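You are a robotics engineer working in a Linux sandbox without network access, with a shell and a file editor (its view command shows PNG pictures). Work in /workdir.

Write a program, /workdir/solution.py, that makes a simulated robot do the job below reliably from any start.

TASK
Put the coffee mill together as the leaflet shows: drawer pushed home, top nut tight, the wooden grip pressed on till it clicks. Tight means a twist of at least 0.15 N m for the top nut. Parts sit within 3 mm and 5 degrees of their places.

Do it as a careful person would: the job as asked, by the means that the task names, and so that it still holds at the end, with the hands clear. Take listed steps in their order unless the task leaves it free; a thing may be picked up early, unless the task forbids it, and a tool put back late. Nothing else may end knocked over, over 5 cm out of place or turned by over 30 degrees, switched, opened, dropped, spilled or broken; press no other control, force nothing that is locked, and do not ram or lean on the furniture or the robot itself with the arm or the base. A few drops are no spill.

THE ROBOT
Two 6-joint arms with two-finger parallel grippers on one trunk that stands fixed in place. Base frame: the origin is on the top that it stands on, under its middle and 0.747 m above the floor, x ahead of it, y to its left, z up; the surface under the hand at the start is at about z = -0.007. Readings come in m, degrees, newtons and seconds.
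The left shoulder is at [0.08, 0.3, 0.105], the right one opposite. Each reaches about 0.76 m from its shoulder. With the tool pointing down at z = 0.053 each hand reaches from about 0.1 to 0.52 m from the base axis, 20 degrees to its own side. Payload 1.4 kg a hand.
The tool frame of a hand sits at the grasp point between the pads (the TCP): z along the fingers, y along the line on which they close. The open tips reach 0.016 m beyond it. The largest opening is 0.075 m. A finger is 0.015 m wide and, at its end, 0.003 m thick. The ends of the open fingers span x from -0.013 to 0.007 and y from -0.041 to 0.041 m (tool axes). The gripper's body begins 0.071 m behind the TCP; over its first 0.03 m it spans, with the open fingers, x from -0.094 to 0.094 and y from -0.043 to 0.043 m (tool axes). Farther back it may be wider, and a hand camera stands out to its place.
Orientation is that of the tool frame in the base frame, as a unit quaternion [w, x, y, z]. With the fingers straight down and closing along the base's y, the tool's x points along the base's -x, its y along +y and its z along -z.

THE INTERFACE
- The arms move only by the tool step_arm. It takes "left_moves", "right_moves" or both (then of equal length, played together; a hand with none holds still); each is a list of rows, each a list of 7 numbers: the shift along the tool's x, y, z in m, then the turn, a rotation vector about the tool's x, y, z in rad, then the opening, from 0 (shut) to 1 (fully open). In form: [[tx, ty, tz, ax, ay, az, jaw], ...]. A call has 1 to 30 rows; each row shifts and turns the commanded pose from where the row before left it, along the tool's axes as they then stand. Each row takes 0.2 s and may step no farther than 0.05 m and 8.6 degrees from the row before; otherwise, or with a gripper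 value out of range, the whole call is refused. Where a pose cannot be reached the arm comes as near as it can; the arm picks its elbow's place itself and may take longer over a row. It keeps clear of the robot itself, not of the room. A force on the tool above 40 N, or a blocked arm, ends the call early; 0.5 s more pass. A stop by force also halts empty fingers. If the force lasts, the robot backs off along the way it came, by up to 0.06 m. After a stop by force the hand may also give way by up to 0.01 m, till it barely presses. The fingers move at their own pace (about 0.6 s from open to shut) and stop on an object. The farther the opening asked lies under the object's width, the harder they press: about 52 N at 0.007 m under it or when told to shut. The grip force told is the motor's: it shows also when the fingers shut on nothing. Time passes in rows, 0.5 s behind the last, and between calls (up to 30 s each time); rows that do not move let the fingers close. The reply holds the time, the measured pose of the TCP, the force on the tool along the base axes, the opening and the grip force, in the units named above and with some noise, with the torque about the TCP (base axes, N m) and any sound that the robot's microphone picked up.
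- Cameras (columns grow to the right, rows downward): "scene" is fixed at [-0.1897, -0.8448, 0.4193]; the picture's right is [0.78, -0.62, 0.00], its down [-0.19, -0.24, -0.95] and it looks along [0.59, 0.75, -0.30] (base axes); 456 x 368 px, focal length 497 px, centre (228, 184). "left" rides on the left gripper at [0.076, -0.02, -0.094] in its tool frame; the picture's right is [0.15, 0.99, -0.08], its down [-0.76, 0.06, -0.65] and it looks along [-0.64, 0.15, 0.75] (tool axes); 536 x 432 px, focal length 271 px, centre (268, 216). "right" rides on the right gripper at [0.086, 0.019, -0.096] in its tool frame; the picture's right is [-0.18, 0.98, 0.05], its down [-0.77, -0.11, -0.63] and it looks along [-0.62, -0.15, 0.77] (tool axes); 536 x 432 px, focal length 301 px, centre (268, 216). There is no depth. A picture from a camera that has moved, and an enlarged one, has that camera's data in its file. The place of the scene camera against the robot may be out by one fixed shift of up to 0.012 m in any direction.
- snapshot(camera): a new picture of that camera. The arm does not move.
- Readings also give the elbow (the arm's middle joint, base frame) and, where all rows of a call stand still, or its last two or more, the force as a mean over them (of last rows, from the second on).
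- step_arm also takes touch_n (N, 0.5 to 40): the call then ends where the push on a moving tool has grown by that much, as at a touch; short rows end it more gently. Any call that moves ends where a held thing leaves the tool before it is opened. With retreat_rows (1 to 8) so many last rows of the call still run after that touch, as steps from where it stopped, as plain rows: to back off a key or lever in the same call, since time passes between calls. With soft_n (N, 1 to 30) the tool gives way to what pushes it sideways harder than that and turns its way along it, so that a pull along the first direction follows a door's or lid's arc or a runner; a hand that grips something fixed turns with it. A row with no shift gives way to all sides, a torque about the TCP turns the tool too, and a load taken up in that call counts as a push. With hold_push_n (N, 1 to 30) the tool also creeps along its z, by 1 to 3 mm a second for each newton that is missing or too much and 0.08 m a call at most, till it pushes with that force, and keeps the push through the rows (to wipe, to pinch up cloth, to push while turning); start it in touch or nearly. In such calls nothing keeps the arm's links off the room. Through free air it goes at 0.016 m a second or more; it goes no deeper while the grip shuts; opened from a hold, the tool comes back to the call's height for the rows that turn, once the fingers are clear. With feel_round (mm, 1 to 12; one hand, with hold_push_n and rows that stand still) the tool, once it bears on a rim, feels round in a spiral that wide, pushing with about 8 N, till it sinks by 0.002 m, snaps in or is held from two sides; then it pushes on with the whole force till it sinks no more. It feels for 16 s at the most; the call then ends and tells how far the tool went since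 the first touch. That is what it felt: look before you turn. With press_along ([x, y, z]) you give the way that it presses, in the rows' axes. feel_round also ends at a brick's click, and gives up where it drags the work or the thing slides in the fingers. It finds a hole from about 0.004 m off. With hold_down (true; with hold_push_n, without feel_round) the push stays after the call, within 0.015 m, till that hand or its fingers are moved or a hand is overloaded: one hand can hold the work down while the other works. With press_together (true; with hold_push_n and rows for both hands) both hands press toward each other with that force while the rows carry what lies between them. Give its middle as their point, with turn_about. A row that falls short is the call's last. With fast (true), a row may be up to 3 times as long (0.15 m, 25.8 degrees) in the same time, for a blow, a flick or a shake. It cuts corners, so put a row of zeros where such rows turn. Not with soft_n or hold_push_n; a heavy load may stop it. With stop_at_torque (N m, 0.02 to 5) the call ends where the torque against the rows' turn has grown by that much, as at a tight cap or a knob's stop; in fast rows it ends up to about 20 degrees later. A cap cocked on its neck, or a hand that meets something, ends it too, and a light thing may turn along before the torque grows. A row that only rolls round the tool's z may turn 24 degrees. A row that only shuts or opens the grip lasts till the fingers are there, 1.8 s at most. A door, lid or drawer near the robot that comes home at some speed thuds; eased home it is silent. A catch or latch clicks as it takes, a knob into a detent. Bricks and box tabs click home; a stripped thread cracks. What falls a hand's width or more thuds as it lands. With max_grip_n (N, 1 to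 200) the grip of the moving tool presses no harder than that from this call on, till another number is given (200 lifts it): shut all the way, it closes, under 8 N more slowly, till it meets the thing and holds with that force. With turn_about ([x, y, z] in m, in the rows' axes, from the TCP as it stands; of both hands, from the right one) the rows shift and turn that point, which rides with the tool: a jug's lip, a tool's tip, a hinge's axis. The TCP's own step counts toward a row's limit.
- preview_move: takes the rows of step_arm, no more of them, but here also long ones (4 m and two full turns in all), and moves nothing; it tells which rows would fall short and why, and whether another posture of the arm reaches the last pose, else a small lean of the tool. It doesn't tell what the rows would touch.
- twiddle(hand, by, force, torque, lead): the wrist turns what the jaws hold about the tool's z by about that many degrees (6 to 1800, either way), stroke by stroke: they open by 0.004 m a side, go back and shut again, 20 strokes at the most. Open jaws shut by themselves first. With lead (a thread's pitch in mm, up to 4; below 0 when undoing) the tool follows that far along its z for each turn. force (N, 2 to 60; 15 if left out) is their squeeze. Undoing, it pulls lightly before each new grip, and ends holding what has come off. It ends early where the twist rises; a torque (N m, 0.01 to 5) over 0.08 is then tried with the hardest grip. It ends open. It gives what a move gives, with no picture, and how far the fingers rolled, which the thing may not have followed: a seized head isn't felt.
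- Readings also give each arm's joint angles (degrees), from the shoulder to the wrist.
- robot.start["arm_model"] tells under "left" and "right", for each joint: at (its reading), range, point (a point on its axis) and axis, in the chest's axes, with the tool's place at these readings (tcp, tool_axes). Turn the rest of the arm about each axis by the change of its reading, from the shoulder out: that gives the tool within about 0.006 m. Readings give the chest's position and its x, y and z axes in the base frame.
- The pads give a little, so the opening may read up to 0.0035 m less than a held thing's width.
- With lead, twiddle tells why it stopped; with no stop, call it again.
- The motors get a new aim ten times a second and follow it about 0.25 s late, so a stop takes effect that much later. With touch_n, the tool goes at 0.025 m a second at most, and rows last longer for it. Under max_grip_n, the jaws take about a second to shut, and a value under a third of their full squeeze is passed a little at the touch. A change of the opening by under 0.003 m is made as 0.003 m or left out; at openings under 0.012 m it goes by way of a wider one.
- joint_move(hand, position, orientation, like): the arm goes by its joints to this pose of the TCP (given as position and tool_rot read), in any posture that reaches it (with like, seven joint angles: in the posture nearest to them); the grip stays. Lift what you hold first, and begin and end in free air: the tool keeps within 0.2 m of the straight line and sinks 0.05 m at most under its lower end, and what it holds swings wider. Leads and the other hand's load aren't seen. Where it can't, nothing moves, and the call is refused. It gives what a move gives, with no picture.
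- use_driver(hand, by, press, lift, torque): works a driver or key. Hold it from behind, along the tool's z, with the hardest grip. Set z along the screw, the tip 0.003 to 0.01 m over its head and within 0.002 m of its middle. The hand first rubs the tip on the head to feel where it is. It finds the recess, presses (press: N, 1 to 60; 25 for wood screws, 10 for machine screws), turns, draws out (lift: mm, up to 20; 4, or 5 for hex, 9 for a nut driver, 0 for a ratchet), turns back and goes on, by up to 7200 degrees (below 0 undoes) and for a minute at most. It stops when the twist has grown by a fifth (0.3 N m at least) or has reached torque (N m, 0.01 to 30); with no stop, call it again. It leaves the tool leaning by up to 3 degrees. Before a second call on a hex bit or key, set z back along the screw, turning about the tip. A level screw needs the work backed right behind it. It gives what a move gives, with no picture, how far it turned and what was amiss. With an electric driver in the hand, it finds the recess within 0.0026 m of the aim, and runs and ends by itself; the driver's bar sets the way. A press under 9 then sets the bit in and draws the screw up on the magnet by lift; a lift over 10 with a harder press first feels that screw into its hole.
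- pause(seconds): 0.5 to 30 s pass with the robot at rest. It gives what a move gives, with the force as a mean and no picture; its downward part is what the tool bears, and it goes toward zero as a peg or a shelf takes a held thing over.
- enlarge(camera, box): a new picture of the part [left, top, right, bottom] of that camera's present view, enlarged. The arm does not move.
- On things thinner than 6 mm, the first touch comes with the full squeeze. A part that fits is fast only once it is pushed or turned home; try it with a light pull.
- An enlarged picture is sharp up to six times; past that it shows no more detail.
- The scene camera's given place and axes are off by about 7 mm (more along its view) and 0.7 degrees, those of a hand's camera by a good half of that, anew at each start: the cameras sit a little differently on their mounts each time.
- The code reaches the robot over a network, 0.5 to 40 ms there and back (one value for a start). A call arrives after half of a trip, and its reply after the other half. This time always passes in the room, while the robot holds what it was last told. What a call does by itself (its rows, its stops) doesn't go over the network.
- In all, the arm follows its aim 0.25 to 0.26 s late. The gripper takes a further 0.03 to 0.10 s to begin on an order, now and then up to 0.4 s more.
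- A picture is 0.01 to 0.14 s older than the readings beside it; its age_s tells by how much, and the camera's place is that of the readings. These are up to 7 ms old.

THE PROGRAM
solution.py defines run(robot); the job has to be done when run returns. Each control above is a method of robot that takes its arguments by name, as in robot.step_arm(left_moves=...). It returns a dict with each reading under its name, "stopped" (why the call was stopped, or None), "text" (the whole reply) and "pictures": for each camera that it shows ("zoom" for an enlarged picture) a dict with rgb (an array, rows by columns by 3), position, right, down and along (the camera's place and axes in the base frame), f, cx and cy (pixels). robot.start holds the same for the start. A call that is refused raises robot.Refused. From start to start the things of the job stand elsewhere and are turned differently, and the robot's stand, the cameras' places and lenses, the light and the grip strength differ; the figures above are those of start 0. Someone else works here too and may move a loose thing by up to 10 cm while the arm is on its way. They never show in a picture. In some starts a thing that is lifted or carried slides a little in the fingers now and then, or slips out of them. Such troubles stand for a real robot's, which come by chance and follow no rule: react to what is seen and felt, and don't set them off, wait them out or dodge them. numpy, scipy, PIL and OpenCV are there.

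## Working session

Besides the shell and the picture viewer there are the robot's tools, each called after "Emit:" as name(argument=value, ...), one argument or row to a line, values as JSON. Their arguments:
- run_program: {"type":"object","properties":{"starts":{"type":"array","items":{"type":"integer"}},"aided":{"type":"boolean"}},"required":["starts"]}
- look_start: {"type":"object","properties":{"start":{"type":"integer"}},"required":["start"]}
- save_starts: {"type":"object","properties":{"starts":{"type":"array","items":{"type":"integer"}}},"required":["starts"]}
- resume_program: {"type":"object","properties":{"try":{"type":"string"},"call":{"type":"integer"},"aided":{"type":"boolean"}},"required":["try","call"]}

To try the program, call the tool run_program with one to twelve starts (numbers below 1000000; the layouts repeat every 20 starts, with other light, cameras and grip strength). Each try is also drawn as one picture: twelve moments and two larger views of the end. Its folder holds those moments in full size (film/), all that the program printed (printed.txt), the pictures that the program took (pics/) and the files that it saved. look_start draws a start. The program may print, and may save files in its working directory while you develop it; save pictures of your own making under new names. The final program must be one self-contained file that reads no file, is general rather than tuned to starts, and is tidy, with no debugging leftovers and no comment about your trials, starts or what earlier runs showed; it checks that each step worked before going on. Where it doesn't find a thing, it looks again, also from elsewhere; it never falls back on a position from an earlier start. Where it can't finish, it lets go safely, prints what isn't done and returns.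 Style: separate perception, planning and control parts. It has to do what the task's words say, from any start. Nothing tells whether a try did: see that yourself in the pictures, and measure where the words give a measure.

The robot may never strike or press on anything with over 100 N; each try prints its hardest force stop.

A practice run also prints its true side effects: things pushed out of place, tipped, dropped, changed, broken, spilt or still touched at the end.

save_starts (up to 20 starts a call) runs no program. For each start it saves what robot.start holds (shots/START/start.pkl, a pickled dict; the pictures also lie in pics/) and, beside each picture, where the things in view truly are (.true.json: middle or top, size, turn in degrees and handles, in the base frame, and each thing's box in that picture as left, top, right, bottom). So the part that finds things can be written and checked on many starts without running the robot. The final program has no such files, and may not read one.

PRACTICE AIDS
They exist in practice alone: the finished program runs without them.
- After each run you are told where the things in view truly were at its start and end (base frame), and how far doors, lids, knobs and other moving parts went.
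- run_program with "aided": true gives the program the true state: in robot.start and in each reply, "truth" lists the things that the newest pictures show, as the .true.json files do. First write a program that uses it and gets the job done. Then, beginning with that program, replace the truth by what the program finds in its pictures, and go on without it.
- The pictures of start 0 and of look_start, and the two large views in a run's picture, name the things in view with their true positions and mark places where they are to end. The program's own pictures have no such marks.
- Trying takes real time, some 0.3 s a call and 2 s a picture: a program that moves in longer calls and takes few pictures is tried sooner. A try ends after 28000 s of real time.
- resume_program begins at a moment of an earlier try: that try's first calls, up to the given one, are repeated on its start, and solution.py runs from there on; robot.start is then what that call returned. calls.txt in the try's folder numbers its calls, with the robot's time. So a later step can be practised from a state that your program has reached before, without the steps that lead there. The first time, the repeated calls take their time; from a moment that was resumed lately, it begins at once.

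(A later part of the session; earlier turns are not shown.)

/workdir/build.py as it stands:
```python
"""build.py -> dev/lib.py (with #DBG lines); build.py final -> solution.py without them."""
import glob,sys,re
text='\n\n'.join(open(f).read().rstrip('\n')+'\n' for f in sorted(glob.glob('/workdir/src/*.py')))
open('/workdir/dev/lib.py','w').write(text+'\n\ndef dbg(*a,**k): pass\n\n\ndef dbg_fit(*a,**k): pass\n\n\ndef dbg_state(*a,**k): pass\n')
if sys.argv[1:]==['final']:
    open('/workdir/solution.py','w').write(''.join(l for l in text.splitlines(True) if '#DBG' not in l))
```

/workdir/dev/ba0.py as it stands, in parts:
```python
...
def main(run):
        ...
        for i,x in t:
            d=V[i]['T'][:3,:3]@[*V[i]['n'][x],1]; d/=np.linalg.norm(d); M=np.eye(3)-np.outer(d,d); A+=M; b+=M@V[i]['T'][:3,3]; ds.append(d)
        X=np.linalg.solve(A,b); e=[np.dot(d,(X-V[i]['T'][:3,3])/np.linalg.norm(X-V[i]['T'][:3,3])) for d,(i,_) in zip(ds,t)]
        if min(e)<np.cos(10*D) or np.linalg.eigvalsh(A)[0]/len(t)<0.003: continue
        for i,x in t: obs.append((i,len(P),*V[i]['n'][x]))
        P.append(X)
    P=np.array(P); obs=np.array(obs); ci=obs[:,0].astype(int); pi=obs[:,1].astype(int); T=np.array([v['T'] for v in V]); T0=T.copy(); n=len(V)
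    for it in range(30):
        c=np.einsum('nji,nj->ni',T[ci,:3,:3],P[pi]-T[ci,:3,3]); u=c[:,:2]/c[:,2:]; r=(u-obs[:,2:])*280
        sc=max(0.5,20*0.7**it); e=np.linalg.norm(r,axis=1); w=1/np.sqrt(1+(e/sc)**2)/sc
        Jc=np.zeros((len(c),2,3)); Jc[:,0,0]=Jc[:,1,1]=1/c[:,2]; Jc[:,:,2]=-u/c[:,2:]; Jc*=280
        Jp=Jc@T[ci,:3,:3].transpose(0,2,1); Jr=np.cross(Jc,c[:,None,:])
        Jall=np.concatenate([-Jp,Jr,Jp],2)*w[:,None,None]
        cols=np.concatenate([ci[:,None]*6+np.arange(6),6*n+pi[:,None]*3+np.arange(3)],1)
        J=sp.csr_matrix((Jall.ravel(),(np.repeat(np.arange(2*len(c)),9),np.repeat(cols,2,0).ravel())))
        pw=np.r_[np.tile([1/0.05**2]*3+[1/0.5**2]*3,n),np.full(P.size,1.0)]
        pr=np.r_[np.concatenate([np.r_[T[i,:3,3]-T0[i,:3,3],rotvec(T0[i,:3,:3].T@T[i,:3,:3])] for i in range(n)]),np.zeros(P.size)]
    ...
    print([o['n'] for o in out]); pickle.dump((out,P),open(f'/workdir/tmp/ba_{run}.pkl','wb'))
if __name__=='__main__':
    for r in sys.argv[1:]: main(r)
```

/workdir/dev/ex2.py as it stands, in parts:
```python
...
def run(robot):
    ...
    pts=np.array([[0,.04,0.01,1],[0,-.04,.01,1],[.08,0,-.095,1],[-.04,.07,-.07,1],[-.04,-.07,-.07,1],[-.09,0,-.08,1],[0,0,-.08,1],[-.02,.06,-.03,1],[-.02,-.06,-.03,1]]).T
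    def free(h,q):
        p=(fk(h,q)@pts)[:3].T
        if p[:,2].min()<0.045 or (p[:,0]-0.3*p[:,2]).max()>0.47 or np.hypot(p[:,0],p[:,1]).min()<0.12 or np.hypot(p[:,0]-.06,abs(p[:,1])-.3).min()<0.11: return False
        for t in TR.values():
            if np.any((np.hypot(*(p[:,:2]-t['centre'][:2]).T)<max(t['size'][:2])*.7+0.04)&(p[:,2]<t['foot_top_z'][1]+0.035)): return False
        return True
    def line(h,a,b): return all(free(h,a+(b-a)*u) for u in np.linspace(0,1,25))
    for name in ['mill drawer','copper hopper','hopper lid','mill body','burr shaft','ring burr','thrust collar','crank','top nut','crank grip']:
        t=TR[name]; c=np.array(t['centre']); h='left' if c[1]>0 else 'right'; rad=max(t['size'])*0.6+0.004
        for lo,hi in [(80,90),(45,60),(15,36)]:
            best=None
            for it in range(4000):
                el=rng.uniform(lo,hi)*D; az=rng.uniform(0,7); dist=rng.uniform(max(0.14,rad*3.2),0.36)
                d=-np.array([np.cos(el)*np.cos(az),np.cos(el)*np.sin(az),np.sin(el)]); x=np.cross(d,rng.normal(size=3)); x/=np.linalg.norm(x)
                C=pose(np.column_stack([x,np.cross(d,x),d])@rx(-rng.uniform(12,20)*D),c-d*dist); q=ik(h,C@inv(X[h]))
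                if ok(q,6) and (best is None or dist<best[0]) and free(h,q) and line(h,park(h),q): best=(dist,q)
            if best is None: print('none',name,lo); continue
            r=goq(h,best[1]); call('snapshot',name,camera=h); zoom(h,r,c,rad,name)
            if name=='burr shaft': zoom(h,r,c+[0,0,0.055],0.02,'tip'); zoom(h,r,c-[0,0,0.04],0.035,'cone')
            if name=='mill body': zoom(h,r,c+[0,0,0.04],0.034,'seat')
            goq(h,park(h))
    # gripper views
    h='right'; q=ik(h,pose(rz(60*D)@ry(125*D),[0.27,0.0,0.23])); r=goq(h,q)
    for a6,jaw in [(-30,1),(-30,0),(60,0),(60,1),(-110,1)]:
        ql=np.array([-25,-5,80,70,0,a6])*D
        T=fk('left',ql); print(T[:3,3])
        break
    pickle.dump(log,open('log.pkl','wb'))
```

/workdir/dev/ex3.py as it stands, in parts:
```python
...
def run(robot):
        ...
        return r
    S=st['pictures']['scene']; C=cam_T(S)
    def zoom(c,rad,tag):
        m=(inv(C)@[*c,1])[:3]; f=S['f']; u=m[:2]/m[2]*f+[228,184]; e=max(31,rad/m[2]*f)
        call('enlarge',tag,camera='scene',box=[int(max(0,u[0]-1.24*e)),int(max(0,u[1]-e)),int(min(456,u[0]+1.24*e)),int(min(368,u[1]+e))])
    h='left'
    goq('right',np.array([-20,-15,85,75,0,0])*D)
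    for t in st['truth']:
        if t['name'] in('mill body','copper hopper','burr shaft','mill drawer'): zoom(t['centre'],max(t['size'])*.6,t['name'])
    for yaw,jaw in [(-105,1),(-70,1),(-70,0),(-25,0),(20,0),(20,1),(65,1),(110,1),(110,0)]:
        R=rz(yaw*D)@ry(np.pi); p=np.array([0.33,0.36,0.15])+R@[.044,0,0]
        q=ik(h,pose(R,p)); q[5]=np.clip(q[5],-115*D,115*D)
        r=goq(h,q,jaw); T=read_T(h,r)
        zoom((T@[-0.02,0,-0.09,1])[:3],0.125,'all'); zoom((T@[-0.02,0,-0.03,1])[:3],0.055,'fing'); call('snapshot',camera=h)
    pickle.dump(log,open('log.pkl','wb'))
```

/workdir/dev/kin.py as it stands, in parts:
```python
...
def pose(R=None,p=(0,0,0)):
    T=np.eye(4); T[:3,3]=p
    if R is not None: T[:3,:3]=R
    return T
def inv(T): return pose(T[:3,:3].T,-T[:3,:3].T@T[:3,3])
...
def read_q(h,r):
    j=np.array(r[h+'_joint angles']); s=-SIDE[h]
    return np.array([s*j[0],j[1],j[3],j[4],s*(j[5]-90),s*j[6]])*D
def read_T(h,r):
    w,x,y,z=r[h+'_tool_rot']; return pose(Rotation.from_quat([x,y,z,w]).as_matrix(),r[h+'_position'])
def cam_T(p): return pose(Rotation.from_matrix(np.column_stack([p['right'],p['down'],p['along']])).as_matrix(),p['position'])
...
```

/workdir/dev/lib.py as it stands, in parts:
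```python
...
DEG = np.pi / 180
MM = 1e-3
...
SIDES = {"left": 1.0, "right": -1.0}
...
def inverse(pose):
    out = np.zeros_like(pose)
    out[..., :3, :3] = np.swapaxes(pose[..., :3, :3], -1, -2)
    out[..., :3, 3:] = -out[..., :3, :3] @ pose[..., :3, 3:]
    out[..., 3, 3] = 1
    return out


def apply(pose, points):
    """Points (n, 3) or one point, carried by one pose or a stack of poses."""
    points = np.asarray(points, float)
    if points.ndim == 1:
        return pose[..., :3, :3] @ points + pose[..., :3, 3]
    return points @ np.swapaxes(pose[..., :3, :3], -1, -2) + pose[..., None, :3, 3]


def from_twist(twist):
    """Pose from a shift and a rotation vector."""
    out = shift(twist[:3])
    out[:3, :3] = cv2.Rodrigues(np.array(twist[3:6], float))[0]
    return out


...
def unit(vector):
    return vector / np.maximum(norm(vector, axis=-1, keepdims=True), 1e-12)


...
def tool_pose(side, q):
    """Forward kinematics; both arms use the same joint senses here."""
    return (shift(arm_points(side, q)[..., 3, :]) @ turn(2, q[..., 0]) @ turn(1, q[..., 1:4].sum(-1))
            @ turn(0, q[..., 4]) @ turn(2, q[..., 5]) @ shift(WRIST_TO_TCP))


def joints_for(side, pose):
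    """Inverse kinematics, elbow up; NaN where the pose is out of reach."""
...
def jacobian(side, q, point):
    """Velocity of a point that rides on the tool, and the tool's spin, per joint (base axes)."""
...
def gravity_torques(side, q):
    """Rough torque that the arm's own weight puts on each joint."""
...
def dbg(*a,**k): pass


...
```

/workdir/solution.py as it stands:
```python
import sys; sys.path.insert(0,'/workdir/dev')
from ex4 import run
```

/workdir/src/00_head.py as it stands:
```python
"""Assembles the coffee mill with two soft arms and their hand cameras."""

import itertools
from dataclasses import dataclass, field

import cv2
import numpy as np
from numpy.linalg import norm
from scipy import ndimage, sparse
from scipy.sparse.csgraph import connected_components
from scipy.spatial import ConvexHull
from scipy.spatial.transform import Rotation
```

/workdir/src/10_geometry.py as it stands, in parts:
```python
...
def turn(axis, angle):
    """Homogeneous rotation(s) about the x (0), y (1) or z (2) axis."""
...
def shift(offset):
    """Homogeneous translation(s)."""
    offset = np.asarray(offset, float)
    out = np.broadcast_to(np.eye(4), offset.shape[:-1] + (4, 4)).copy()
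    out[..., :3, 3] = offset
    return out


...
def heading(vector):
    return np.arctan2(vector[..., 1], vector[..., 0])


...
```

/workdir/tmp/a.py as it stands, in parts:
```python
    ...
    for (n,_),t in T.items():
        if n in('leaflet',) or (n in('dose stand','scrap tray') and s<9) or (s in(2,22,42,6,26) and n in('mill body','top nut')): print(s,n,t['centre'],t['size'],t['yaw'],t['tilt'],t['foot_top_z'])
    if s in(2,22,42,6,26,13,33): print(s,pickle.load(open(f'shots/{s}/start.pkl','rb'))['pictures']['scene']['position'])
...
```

```bash
cd /workdir; cat > src/30_calibration.py <<'E'
# ---------------------------------------------------------------------------
# Perception: pictures and self-calibration
# ---------------------------------------------------------------------------

SAG = np.array([0, 0.04, 0.04, 0.33, 1.1, 1.5]) * DEG  # per N m of gravity torque
BACKLASH = np.array([0.17, 0.03, 0.03, 0.04, 0.06, 0.06]) * DEG
JOINT_NOISE = np.array([0.08, 0.04, 0.04, 0.05, 0.06, 0.06]) * DEG
CALIBRATION_SPREAD = np.r_[np.array([0.5, 0.7, 0.7, 2, 2, 2]) * DEG, [4 * MM] * 3, [0.4 * DEG] * 3]


@dataclass
class Calibration:
    """What turns an arm's motor readings into the true poses of its tool and camera."""
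    side: str
    told_mount: np.ndarray
    errors: np.ndarray = field(default_factory=lambda: np.zeros(12))

    @property
    def mount(self):
        return self.told_mount @ from_twist(self.errors[6:])

    def joints(self, read, play):
        return read + self.errors[:6] + SAG * gravity_torques(self.side, read) - BACKLASH * play


class View:
    """One hand camera picture, with the arm's state when it was taken."""

    def __init__(self, picture, calibration, read, play, gap):
        self.rgb = np.ascontiguousarray(picture["rgb"])
        self.f = picture["f"]
        self.centre = np.array([picture["cx"], picture["cy"]]) - 0.5
        self.size = np.array(self.rgb.shape[1::-1])
        self.side, self.calibration = calibration.side, calibration
        self.read, self.play, self.gap = read.copy(), play.copy(), gap
        self.cache = {}
        self.locate()

    def locate(self, joint_error=0.0):
        self.q = self.calibration.joints(self.read, self.play) + joint_error
        self.tool = tool_pose(self.side, self.q)
        self.pose = self.tool @ self.calibration.mount

    def project(self, points):
        """Pixels and depths of base-frame points."""
        local = apply(inverse(self.pose), points)
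        return local[..., :2] / np.maximum(local[..., 2:], 1e-3) * self.f + self.centre, local[..., 2]

    def contains(self, pixels, margin=0):
        return np.all((pixels >= margin) & (pixels <= self.size - 1 - margin), -1)

    def open_area(self, margin=8 * MM):
        """Mask of the pixels that the camera's own gripper doesn't cover."""
        mask = np.full(self.rgb.shape[:2], 255, np.uint8)
        for corners in gripper_corners(self.gap):
            pixels, _ = self.project(apply(self.tool, corners))
            hull = cv2.convexHull(np.clip(pixels, -2e4, 2e4).astype(np.int32))
            cv2.fillConvexPoly(mask, hull, 0)
            cv2.polylines(mask, [hull], True, 0, max(1, int(2 * margin / 0.12 * self.f)))
        return mask


def find_features(view):
    """Viewing rays (camera axes, z = 1) and descriptors of a picture's SIFT points."""
    grey = cv2.cvtColor(view.rgb, cv2.COLOR_RGB2GRAY)
    sift = cv2.SIFT_create(900, contrastThreshold=0.02, enable_precise_upscale=True)
    points, descriptors = sift.detectAndCompute(grey, view.open_area())
    if len(points) < 5:
        return np.zeros((0, 3)), np.zeros((0, 128), np.float32)
    rays = (np.array([p.pt for p in points]) - view.centre) / view.f
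    return np.c_[rays, np.ones(len(rays))], np.sqrt(descriptors / descriptors.sum(1, keepdims=True))


def match_features(descriptors):
    """Index pairs of distinctive mutual matches, counted through all pictures."""
    first = np.cumsum([0] + [len(d) for d in descriptors])
    pairs = [np.zeros((0, 2), int)]
    for i, j in itertools.combinations(range(len(descriptors)), 2):
        if len(descriptors[i]) and len(descriptors[j]):
            distance = 1 - descriptors[i] @ descriptors[j].T
            rows, best = np.arange(len(distance)), distance.argmin(1)
            mutual, nearest = distance.argmin(0)[best] == rows, distance[rows, best]
            distance[rows, best] = 1
            good = mutual & (nearest < 0.62 * distance.min(1))
            if good.sum() >= 8:
                pairs.append(np.c_[rows[good] + first[i], best[good] + first[j]])
    return np.vstack(pairs)


def camera_jacobians(views):
    """Each camera's shift and turn (base axes) per calibration error of the two arms."""
    out = np.zeros((len(views), 6, 24))
    for row, view in zip(out, views):
        at = 12 * list(SIDES).index(view.side)
        row[:, at:at + 6] = jacobian(view.side, view.q, view.pose[:3, 3])
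        row[:, at + 6:at + 12] = np.kron(np.eye(2), view.pose[:3, :3])
    return out


def set_errors(views, errors, joint_errors):
    for view, joint_error in zip(views, joint_errors):
        view.calibration.errors = errors.reshape(2, 12)[list(SIDES).index(view.side)].copy()
        view.locate(joint_error)
    return np.array([view.pose for view in views])


def align_rays(views, errors, owner, rays, pairs, tolerances):
    """Adjusts the errors till matched rays meet; also returns the matches that do."""
    prior = 1 / np.tile(CALIBRATION_SPREAD, 2) ** 2
    i, j = owner[pairs.T]
    for tolerance in tolerances:
        poses = set_errors(views, errors, np.zeros((len(views), 6)))
        world = unit(np.einsum("nij,nj->ni", poses[owner, :3, :3], rays))
        a, b = world[pairs.T]
        base = poses[j, :3, 3] - poses[i, :3, 3]
        normal = np.cross(a, b)
        size = np.hypot(norm(np.cross(base, a), axis=1), norm(np.cross(base, b), axis=1)) + 0.02
        miss = (base * normal).sum(1) / size
        depth = np.stack([(np.cross(base, r) * normal).sum(1) for r in (a, b)]) / ((normal ** 2).sum(1) + 1e-9)
        ahead = (depth.min(0) > 0.08) | (a * b).sum(1).__gt__(0.99)
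        moves = camera_jacobians(views)
        slope = (np.einsum("ni,nij->nj", np.c_[-normal, np.cross(a, np.cross(b, base))], moves[i])
                 + np.einsum("ni,nij->nj", np.c_[normal, np.cross(b, np.cross(base, a))], moves[j])) / size[:, None]
        weight = 0.1 * ahead / (tolerance * (1 + (miss / tolerance) ** 2)) ** 2
        errors = errors - np.linalg.solve(slope.T * weight @ slope + np.diag(prior),
                                          slope.T @ (weight * miss) + prior * errors)
    return errors, pairs[ahead & (np.abs(miss) < 1.5 * tolerance)]


def triangulate(poses, owner, rays, pairs):
    """Joins matches into points; returns them, the features that see them and each one's point."""
    graph = sparse.coo_matrix((np.ones(len(pairs)), tuple(pairs.T)), (len(rays), len(rays)))
    track = connected_components(graph, directed=False)[1]
    world = unit(np.einsum("nij,nj->ni", poses[owner, :3, :3], rays))
    points, features, index = [], [], []
    for label in np.flatnonzero(np.bincount(track) >= 3):
        seen = np.flatnonzero(track == label)
        while len(set(owner[seen])) >= 3:
            origins = poses[owner[seen], :3, 3]
            across = np.eye(3) - world[seen, :, None] * world[seen, None, :]
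            if np.linalg.eigvalsh(across.mean(0))[0] < 0.002:
                break
            point = np.linalg.solve(across.sum(0), np.einsum("nij,nj->i", across, origins))
            miss = norm(unit(point - origins) - world[seen], axis=1)
            if miss.max() < 0.02:
                features += list(seen)
                index += [len(points)] * len(seen)
                points.append(point)
                break
            seen = np.delete(seen, miss.argmax())
    return np.array(points).reshape(-1, 3), np.array(features, int), np.array(index, int)


def adjust_bundle(views, errors, points, owner, rays, index):
    """Refines errors, each picture's joints and the points together; returns the sound points."""
    count, rows = len(views), np.arange(2 * len(rays)).reshape(-1, 2, 1)
    state = np.r_[errors, np.zeros(6 * count)]
    prior = 1 / np.r_[np.tile(CALIBRATION_SPREAD, 2), np.tile(JOINT_NOISE, count)] ** 2
    focal = np.array([min(view.f, 600) for view in views])[owner]

    def blocks(values, columns, width):
        where = [a.ravel() for a in np.broadcast_arrays(rows, columns[:, None, :])]
        return sparse.csr_matrix((values.ravel(), where), (rows.size, width))

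    for tolerance in (3, 2, 1.4, 1, 0.7, 0.5, 0.5, 0.5):
        poses = set_errors(views, state[:24], state[24:].reshape(-1, 6))[owner]
        reach = points[index] - poses[:, :3, 3]
        local = np.einsum("nji,nj->ni", poses[:, :3, :3], reach)
        seen = local[:, :2] / local[:, 2:]
        pixels_off = norm(seen - rays[:, :2], axis=1) * focal
        weight = focal / tolerance / np.hypot(1, pixels_off / tolerance)
        by_point = np.swapaxes(poses[:, :3, :2] - poses[:, :3, 2:3] * seen[:, None, :], 1, 2)
        by_point *= (weight / local[:, 2])[:, None, None]
        by_errors = np.concatenate([-by_point, np.cross(by_point, reach[:, None])], 2) @ camera_jacobians(views)[owner]
        by_joints = by_errors[..., :6] + by_errors[..., 12:18]
        columns = np.c_[np.tile(np.arange(24), (len(rays), 1)), 24 + 6 * owner[:, None] + np.arange(6)]
        a = blocks(np.concatenate([by_errors, by_joints], 2), columns, len(state))
        b = blocks(by_point, 3 * index[:, None] + np.arange(3), points.size)
        miss = ((seen - rays[:, :2]) * weight[:, None]).ravel()
        firmness = np.tile(np.eye(3), (len(points), 1, 1))
        np.add.at(firmness, index, np.swapaxes(by_point, 1, 2) @ by_point)
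        spread = np.linalg.inv(firmness)
        loose = sparse.bsr_matrix((spread, np.arange(len(points)), np.arange(len(points) + 1)))
        link = (b.T @ a).toarray()
        step = -np.linalg.solve((a.T @ a).toarray() + np.diag(prior) - link.T @ (loose @ link),
                                a.T @ miss + prior * state - link.T @ (loose @ (b.T @ miss)))
        points = points - (loose @ (b.T @ miss + link @ step)).reshape(-1, 3)
        state = state + step
    set_errors(views, state[:24], state[24:].reshape(-1, 6))
    dbg("bundle", len(points), "px", np.median(pixels_off), "per view", np.bincount(owner, minlength=count), "noise", state[24:].reshape(-1, 6).std(0) / DEG)  #DBG
    sound = np.bincount(index, pixels_off < 1.2, len(points)) >= 3
    return points[sound & (np.trace(spread, axis1=1, axis2=2) < (5 * MM) ** 2)]


def calibrate(views):
    """Finds both arms' joint offsets and camera mounts from overlapping pictures.

    Returns the points of the room that were triangulated on the way.
    """
    for view in views:
        if "features" not in view.cache:
            view.cache["features"] = find_features(view)
    rays, descriptors = zip(*(view.cache["features"] for view in views))
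    owner = np.repeat(np.arange(len(views)), [len(r) for r in rays])
    rays = np.vstack(rays)
    errors, pairs = align_rays(views, np.zeros(24), owner, rays, match_features(descriptors),
                               np.geomspace(0.06, 0.004, 20))
    points, features, index = triangulate(np.array([view.pose for view in views]), owner, rays, pairs)
    if len(points) < 30:
        raise Trouble("too little texture in view to calibrate the arms")
    return adjust_bundle(views, errors, points, owner[features], rays[features], index)
E
sed -i 's/(a \* b).sum(1).__gt__(0.99)/((a * b).sum(1) > 0.99)/' src/30_calibration.py
cat >> src/00_head.py <<'E'


class Trouble(Exception):
    """A step can't be done, or didn't work."""
E
cat > src/20_models.py <<'E'
def gripper_corners(gap):
    f=np.array([[7,0,16],[-3,0,16],[7,3,16],[-3,3,16],[7,0,-62],[7,22,-62],[-95,0,-62],[-95,22,-62],[-50,0,-30]])*MM+[0,gap/2,0]
    return [f,f*[1,-1,1],np.array(list(itertools.product([-95,8],[-62,62],[-58,-100])))*MM]
E
cat > dev/logs.py <<'E'
import sys,pickle,time; sys.path.insert(0,'/workdir/dev')
import lib
from lib import *
from kin import read_T,read_q,cam_T
np.set_printoptions(precision=2,suppress=True,linewidth=200)
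def load(run):
    log=pickle.load(open(f'/workdir/runs/{run}/log.pkl','rb')); st=log[0][2]; V=[]
    cal={h:Calibration(h,inverse(read_T(h,st))@cam_T(st['pictures'][h])) for h in SIDES}
    rd=lambda h,r:(joints_for(h,read_T(h,r))+read_q(h,r))/2
    q={h:rd(h,st) for h in SIDES}; play={h:np.zeros(6) for h in SIDES}; gap={h:.075 for h in SIDES}; truth={}
    for h in SIDES: V.append(View(st['pictures'][h],cal[h],q[h],play[h],gap[h])); V[-1].tag='start'
    for n,k,r in log:
        for t in r.get('truth',[]): truth.setdefault(t['name'] if t['name'] not in('tube cap','leaflet') else (t['name'],*t['centre']),t)
        if n=='step_arm':
            for h in SIDES:
                new=rd(h,r); play[h]=np.clip(play[h]+(new-q[h])/BACKLASH*(abs(new-q[h])>.2*DEG),-1,1); q[h]=new; gap[h]=r[h+'_grip_width']
        if n in('snapshot','enlarge') and k['camera'] in SIDES:
            h=k['camera']; V.append(View(r['pictures'][h if n=='snapshot' else 'zoom'],cal[h],q[h],play[h],gap[h])); V[-1].tag=r.get('tag'); V[-1].zoom=n=='enlarge'
    return V,cal,truth,log
E
python3 build.py; cat > tmp/d.py <<'E'
from logs import *
lib.dbg=print
for run in sys.argv[1:]:
    V,cal,truth,log=load(run); t=time.time(); P=calibrate([v for v in V if not getattr(v,'zoom',0)]); print(run,len(P),'%.1fs'%(time.time()-t))
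    for h in SIDES: e=cal[h].errors; print('  ',h,e[:6]/DEG,e[6:9]/MM,e[9:]/DEG)
    for v in V: v.cache={}
    pickle.dump((V,cal,truth,P),open(f'tmp/cal_{run}.pkl','wb'))
E
export PYTHONPATH=dev; python3 tmp/d.py 009_start6 006_start6 005_start6 009_start{8,13,16,1,9} | cut -c1-260
cat > tmp/e.py <<'E'
from logs import *
for run in sys.argv[1:]:
  log=pickle.load(open(f'/workdir/runs/{run}/log.pkl','rb')); st=log[0][2]
  for h in SIDES:
    cmd=read_T(h,st); prev=joints_for(h,cmd); A=[]
    for n,k,r in log[1:]:
        if n=='step_arm' and h+'_moves' in k:
            for w in k[h+'_moves']: cmd=cmd@from_twist(w[:6])
            qc=joints_for(h,cmd); q=(joints_for(h,read_T(h,r))+read_q(h,r))/2
            if not any(w[:6]): A.append([(qc-prev)/DEG,(qc-q)/DEG,gravity_torques(h,q)])
            prev=qc
    A=np.array(A); o=[]
    for j in range(6):
        m=abs(A[:,0,j])>4; X=np.c_[np.sign(A[m,0,j]),np.ones(m.sum())]; c=np.linalg.lstsq(X,A[m,1,j],rcond=None)[0]; o.append([*c,np.std(A[m,1,j]-X@c)])
    o=np.array(o).T; print(run,h,'db',o[0],'bias',o[1],'sd',o[2])
E
python3 tmp/e.py 009_start{6,8,13,16,1,9}
```

```text
Traceback (most recent call last):
  File "/workdir/tmp/d.py", line 1, in <module>
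    from logs import *
  File "/workdir/dev/logs.py", line 2, in <module>
    import lib
  File "/workdir/dev/lib.py", line 6, in <module>
    import cv2
ModuleNotFoundError: No module named 'cv2'
Traceback (most recent call last):
  File "/workdir/tmp/e.py", line 1, in <module>
    from logs import *
  File "/workdir/dev/logs.py", line 2, in <module>
    import lib
  File "/workdir/dev/lib.py", line 6, in <module>
    import cv2
ModuleNotFoundError: No module named 'cv2'
```

```bash
cd /workdir; echo $PYTHONPATH; cat > py <<'E'
#!/bin/bash
PYTHONPATH=/workdir/dev:$PYTHONPATH exec python3 "$@"
E
chmod +x py
./py tmp/d.py 009_start6 006_start6 005_start6 009_start{8,13,16,1,9} | cut -c1-260; ./py tmp/e.py 009_start{6,8,13,16,1,9}
```

```text
bundle 1207 px 0.2566095932915677 per view [ 66  18 258 158 147  64 131  38 171  34 227  60 191 140 253 219 181 159 130  57  76  34  61  26 146  67 175  65 181  76 218 156 194 222 239 260 153 190 102 151  19  33 228 140 142  90] noise [0.07 0.01 0.02 0.04 0.04
009_start6 1005 4.6s
   left [ 0.77  0.3  -0.29  2.97 -1.93 -1.11] [ 1.27 -0.69  4.91] [-0.43  0.11 -0.01]
   right [ 1.25  0.16 -0.31 -0.93 -0.74 -0.22] [ 6.82  0.65 -0.87] [0.01 0.4  0.12]
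bundle 177 px 0.2551943994483011 per view [16  9  0 26 31 31 11 42 26 43 38 38 57 52 30 76 44  2 25 21  0 19  4  3 16 36  4  4  0  0  3  6] noise [0.03 0.01 0.01 0.01 0.02 0.01]
006_start6 148 2.0s
   left [ 1.05  0.17  0.23  2.48 -1.73 -1.1 ] [ 1.09 -0.52  4.07] [-0.4   0.21  0.09]
   right [ 1.31  0.22 -0.32 -0.95 -0.76 -0.33] [ 7.09 -0.24 -0.8 ] [-0.14  0.38  0.09]
bundle 1638 px 0.3866019017465081 per view [ 20  16 201 216 308 202 262 251 242 264 260 262 240 324 259 302 243 191 238 173 262 330 237 330 253 312 265 204 175 104 220 191 201 219 278 216 261 216 159 160 165 189 226 131 213 277 223 206 253
 202 218 182 159 196 227 216 155 148 166 211 183 190 167 123 183 221 203 150 161 167 168  93 154 139] noise [0.04 0.02 0.02 0.03 0.05 0.04]
005_start6 1037 10.1s
   left [ 0.83  0.27 -0.25  2.98 -1.9  -1.22] [ 1.29 -0.57  4.37] [-0.43  0.13  0.01]
   right [ 1.28  0.19 -0.53 -0.72 -0.76 -0.29] [ 6.74  0.44 -0.45] [-0.01  0.37  0.09]
bundle 1661 px 0.28636374117383284 per view [145  77 313 265 294 141   5  30 218  90 163  37 153 248 382 333 203 200  86  41  75  36 116  17 197  22 326 258 232 183 259 292 114 183 203 265 169 204 111 218 112 106 332 312 239 268] noise [0.09 0.05 0.03 0.06 0.0
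009_start8 1423 5.4s
   left [ 2.24  0.4   0.49 -0.27  1.07  2.58] [  2.6   -1.07 -10.21] [ 0.01 -0.17 -0.05]
   right [ 1.12  0.33 -0.45 -4.31 -1.56  0.44] [ 5.16 -3.53  0.9 ] [ 0.26 -0.22 -0.36]
bundle 1007 px 0.2746215469436472 per view [ 16  25 177 189 100  94  66  19  97   8 156  45 191 250 223 300 144 214  81  20  64  17  61  13  81  29 113  62 142  66 169 216 134 221 200 214 102 136  48 131   6  29 114 145 106  76] noise [0.04 0.01 0.01 0.02 0.03
009_start13 818 4.3s
   left [-0.45  0.15 -0.26  1.31 -0.62 -0.85] [ 1.69 -0.07  6.41] [-0.34  0.1  -0.03]
   right [-0.59  0.05  0.22  1.31 -1.62 -3.05] [-3.77 -1.16  3.62] [-0.12  0.03 -0.01]
bundle 1156 px 0.2727490565044336 per view [  8  34 140 178 124  75 126  18  80  45 157  85 269 151 282 258 244 196 138  50 105  35  68  31 152  68  77 100  86  99 274 161 220 225 257 291 139 226 156 138  30  19 161 239  83  78] noise [0.07 0.01 0.02 0.03 0.04
009_start16 954 4.7s
   left [-0.42  0.09  0.52 -1.66  0.3   0.27] [ 1.   -7.05  1.99] [-0.05  0.15  0.09]
   right [-1.3   0.39  0.36 -0.47 -2.65  0.35] [ 5.91 -3.47  5.3 ] [ 0.03  0.12 -0.06]
bundle 1576 px 0.30061174355958475 per view [ 58  38 241 263 187  48  67 107 273  22 232 116 236 303 315 320 210 273 108 114 118 108 113  87 113 102 219 121 245  79 234 344 234 291 362 290 223 200 106 316  25  96 284 267 201 114] noise [0.1  0.02 0.03 0.05 0.0
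009_start1 1302 5.4s
   left [-0.8  -0.33  0.21 -3.21 -1.49 -2.7 ] [-5.3   0.28 -7.33] [-0.29 -0.15 -0.14]
   right [-0.71  0.13 -0.23 -2.67 -1.51  0.61] [-3.61 -0.61  0.74] [ 0.31 -0.31 -0.12]
bundle 1201 px 0.2645039109126266 per view [ 25  41 185 188  93  58  77  44 125  52 157  85 247 181 304 222 199 181 133  61 112  36  76  23 124  71 119  76 124  76 166 197 221 220 263 288 141 193  98 151  28  24 167 156 106  52] noise [0.05 0.01 0.02 0.02 0.04
009_start9 1006 4.8s
   left [ 0.46  0.32  0.34  1.05 -1.89 -1.64] [-1.27 -2.43 -4.6 ] [0.44 0.25 0.17]
   right [ 0.88  0.32 -0.04 -0.86 -0.08  2.3 ] [ 1.95 -0.81  3.51] [ 0.31 -0.03  0.06]
009_start6 left db [0.5  0.57 1.14 0.96 1.08 0.44] bias [ 0.06  0.23 -0.55  0.2  -0.03  0.09] sd [0.33 0.31 0.29 0.35 0.23 0.56]
009_start6 right db [0.35 0.58 0.9  0.61 1.11 0.53] bias [ 0.09  0.29 -0.4   0.02  0.05  0.1 ] sd [0.45 0.36 0.52 0.36 0.27 0.45]
009_start8 left db [0.31 0.59 0.92 1.08 1.02 0.7 ] bias [-0.04  0.1  -0.18 -0.19 -0.07 -0.04] sd [0.31 0.26 0.27 0.34 0.33 0.36]
009_start8 right db [0.5  0.48 0.85 0.93 1.18 0.75] bias [-0.05  0.16  0.01 -0.47 -0.04  0.18] sd [0.26 0.31 0.29 0.41 0.31 0.48]
009_start13 left db [0.42 0.57 0.96 0.91 1.13 0.64] bias [ 0.06  0.05 -0.07 -0.01 -0.01  0.01] sd [0.13 0.23 0.29 0.18 0.33 0.26]
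009_start13 right db [0.47 0.69 0.91 0.97 1.15 0.69] bias [-0.05  0.15 -0.21 -0.07  0.04  0.14] sd [0.19 0.22 0.27 0.25 0.29 0.28]
009_start16 left db [0.36 0.51 0.9  0.92 1.07 0.64] bias [-0.1   0.06 -0.23  0.01 -0.14 -0.11] sd [0.15 0.23 0.28 0.31 0.22 0.31]
009_start16 right db [0.39 0.56 0.96 0.93 1.   0.69] bias [ 0.02  0.1  -0.17 -0.16  0.04  0.06] sd [0.17 0.25 0.3  0.32 0.28 0.24]
009_start1 left db [0.28 0.51 0.89 0.91 1.07 0.74] bias [-0.1   0.1  -0.12 -0.15 -0.08 -0.17] sd [0.29 0.27 0.32 0.37 0.25 0.45]
009_start1 right db [0.35 0.58 0.88 0.86 1.01 0.56] bias [ 0.24  0.26 -0.34  0.04  0.13  0.17] sd [0.23 0.28 0.3  0.32 0.26 0.31]
009_start9 left db [0.29 0.46 1.03 0.87 1.09 0.57] bias [-0.01  0.27 -0.37 -0.04 -0.01 -0.1 ] sd [0.32 0.29 0.32 0.53 0.29 0.48]
009_start9 right db [0.39 0.59 0.89 0.97 0.97 0.6 ] bias [-0.07  0.09 -0.21  0.02  0.   -0.01] sd [0.33 0.27 0.41 0.43 0.23 0.35]
```

```bash
cd /workdir; cat > tmp/ortho.py <<'E'
from logs import *
def ortho(v,T,x0,x1,y0,y1,k,g=5):
    xs=np.arange(x0,x1,1/k); ys=np.arange(y1,y0,-1/k); X,Y=np.meshgrid(xs,ys)
    uv,_=v.project(apply(T,np.c_[X.ravel(),Y.ravel(),0*X.ravel()]*MM)); uv=uv.reshape(*X.shape,2).astype(np.float32)
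    im=cv2.remap(v.rgb,uv,None,cv2.INTER_CUBIC); im=(255*(im/255)**.65).astype(np.uint8); o=im.copy()
    for x in range(int(np.ceil(x0/g)*g),int(x1),g):
        cv2.line(o,(int((x-x0)*k),0),(int((x-x0)*k),9999),(0,0,255) if x%(2*g) else (255,0,0))
        if x%(2*g)==0: cv2.putText(im,str(x),(int((x-x0)*k)+1,10),0,.35,(0,0,0)); cv2.putText(o,str(x),(int((x-x0)*k)+1,10),0,.35,(0,0,0))
    for y in range(int(np.ceil(y0/g)*g),int(y1),g):
        cv2.line(o,(0,int((y1-y)*k)),(9999,int((y1-y)*k)),(0,0,255) if y%(2*g) else (255,0,0))
        if y%(2*g)==0: cv2.putText(im,str(y),(0,int((y1-y)*k)-1),0,.35,(0,0,0)); cv2.putText(o,str(y),(0,int((y1-y)*k)-1),0,.35,(0,0,0))
    return cv2.addWeighted(im,.75,o,.25,0)
def pack(ims,W=1900):
    rows=[[]]
    for i in ims:
        if sum(j.shape[1] for j in rows[-1])+i.shape[1]>W: rows.append([])
        rows[-1].append(i)
    out=[]
    for r in rows:
        h=max(i.shape[0] for i in r); a=np.hstack([np.pad(i,((0,h-i.shape[0]),(0,0),(0,0))) for i in r]); out.append(np.pad(a,((0,0),(0,W-a.shape[1]),(0,0))))
    return np.vstack(out)
def start6():
    V,cal,truth,log=load('006_start6'); _,c2,_,_=pickle.load(open('tmp/cal_005_start6.pkl','rb'))
    for h in SIDES: cal[h].errors=c2[h].errors
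    for v in V: v.locate()
    return V,cal,truth
if __name__=='__main__':
    V,cal,truth=start6(); Z=lambda n:[v for v in V if v.tag==n and v.zoom]
    def side(v,n):
        t=truth[n]; c=np.r_[t['centre'][:2],t['foot_top_z'][0]]; return shift(c)@turn(2,heading(v.pose[:3,3]-c)+np.pi/2)@turn(0,np.pi/2)
    def top(n,z): t=truth[n]; return shift([*t['centre'][:2],-.001+z*MM])@turn(2,t['yaw']*DEG)
    ims=[]
    for n,tag,box,k in [('copper hopper',None,(-48,48,-12,80),5),('hopper lid',None,(-48,48,-20,35),5),('burr shaft','tip',(-12,12,105,148),10),('burr shaft','cone',(-20,20,10,58),9),('ring burr',None,(-32,32,-10,32),7),('top nut',None,(-16,16,-8,26),9),('thrust collar',None,(-18,18,-8,20),9)]:
        v=Z(tag or n)[2]; ims.append(ortho(v,side(v,n),*box,k))
    ims.append(ortho(Z('crank grip')[0],top('crank grip',12),-22,22,-22,22,8))
    ims.append(ortho(Z('ring burr')[0],top('ring burr',21),-32,32,-25,25,6))
    ims.append(ortho(Z('crank')[0],top('crank',11),-58,58,-18,18,6))
    ims.append(ortho(Z('mill drawer')[0],top('mill drawer',35)@turn(2,np.pi/2),-65,65,-36,36,4.5))
    ims.append(ortho(Z('seat')[0],top('mill body',103),-32,32,-32,32,6))
    cv2.imwrite('tmp/m.png',pack(ims)[...,::-1])
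    for n,t in truth.items(): print(n,t['size'],t['foot_top_z']) if isinstance(n,str) else 0
E
./py tmp/ortho.py
```

```text
mill body [0.126, 0.124, 0.103] [-0.001, 0.102]
mill drawer [0.057, 0.114, 0.035] [-0.001, 0.034]
burr shaft [0.028, 0.028, 0.14] [0.004, 0.144]
ring burr [0.055, 0.041, 0.021] [-0.001, 0.02]
copper hopper [0.086, 0.086, 0.061] [-0.001, 0.06]
hopper lid [0.088, 0.085, 0.022] [-0.001, 0.021]
thrust collar [0.029, 0.027, 0.011] [-0.001, 0.009]
crank [0.099, 0.022, 0.028] [-0.001, 0.026]
top nut [0.024, 0.024, 0.018] [-0.001, 0.017]
crank grip [0.027, 0.027, 0.035] [-0.011, 0.032]
burr holder [0.057, 0.057, 0.025] [-0.001, 0.023]
scrap tray [0.172, 0.125, 0.034] [-0.001, 0.032]
dose stand [0.298, 0.129, 0.043] [-0.001, 0.041]
```

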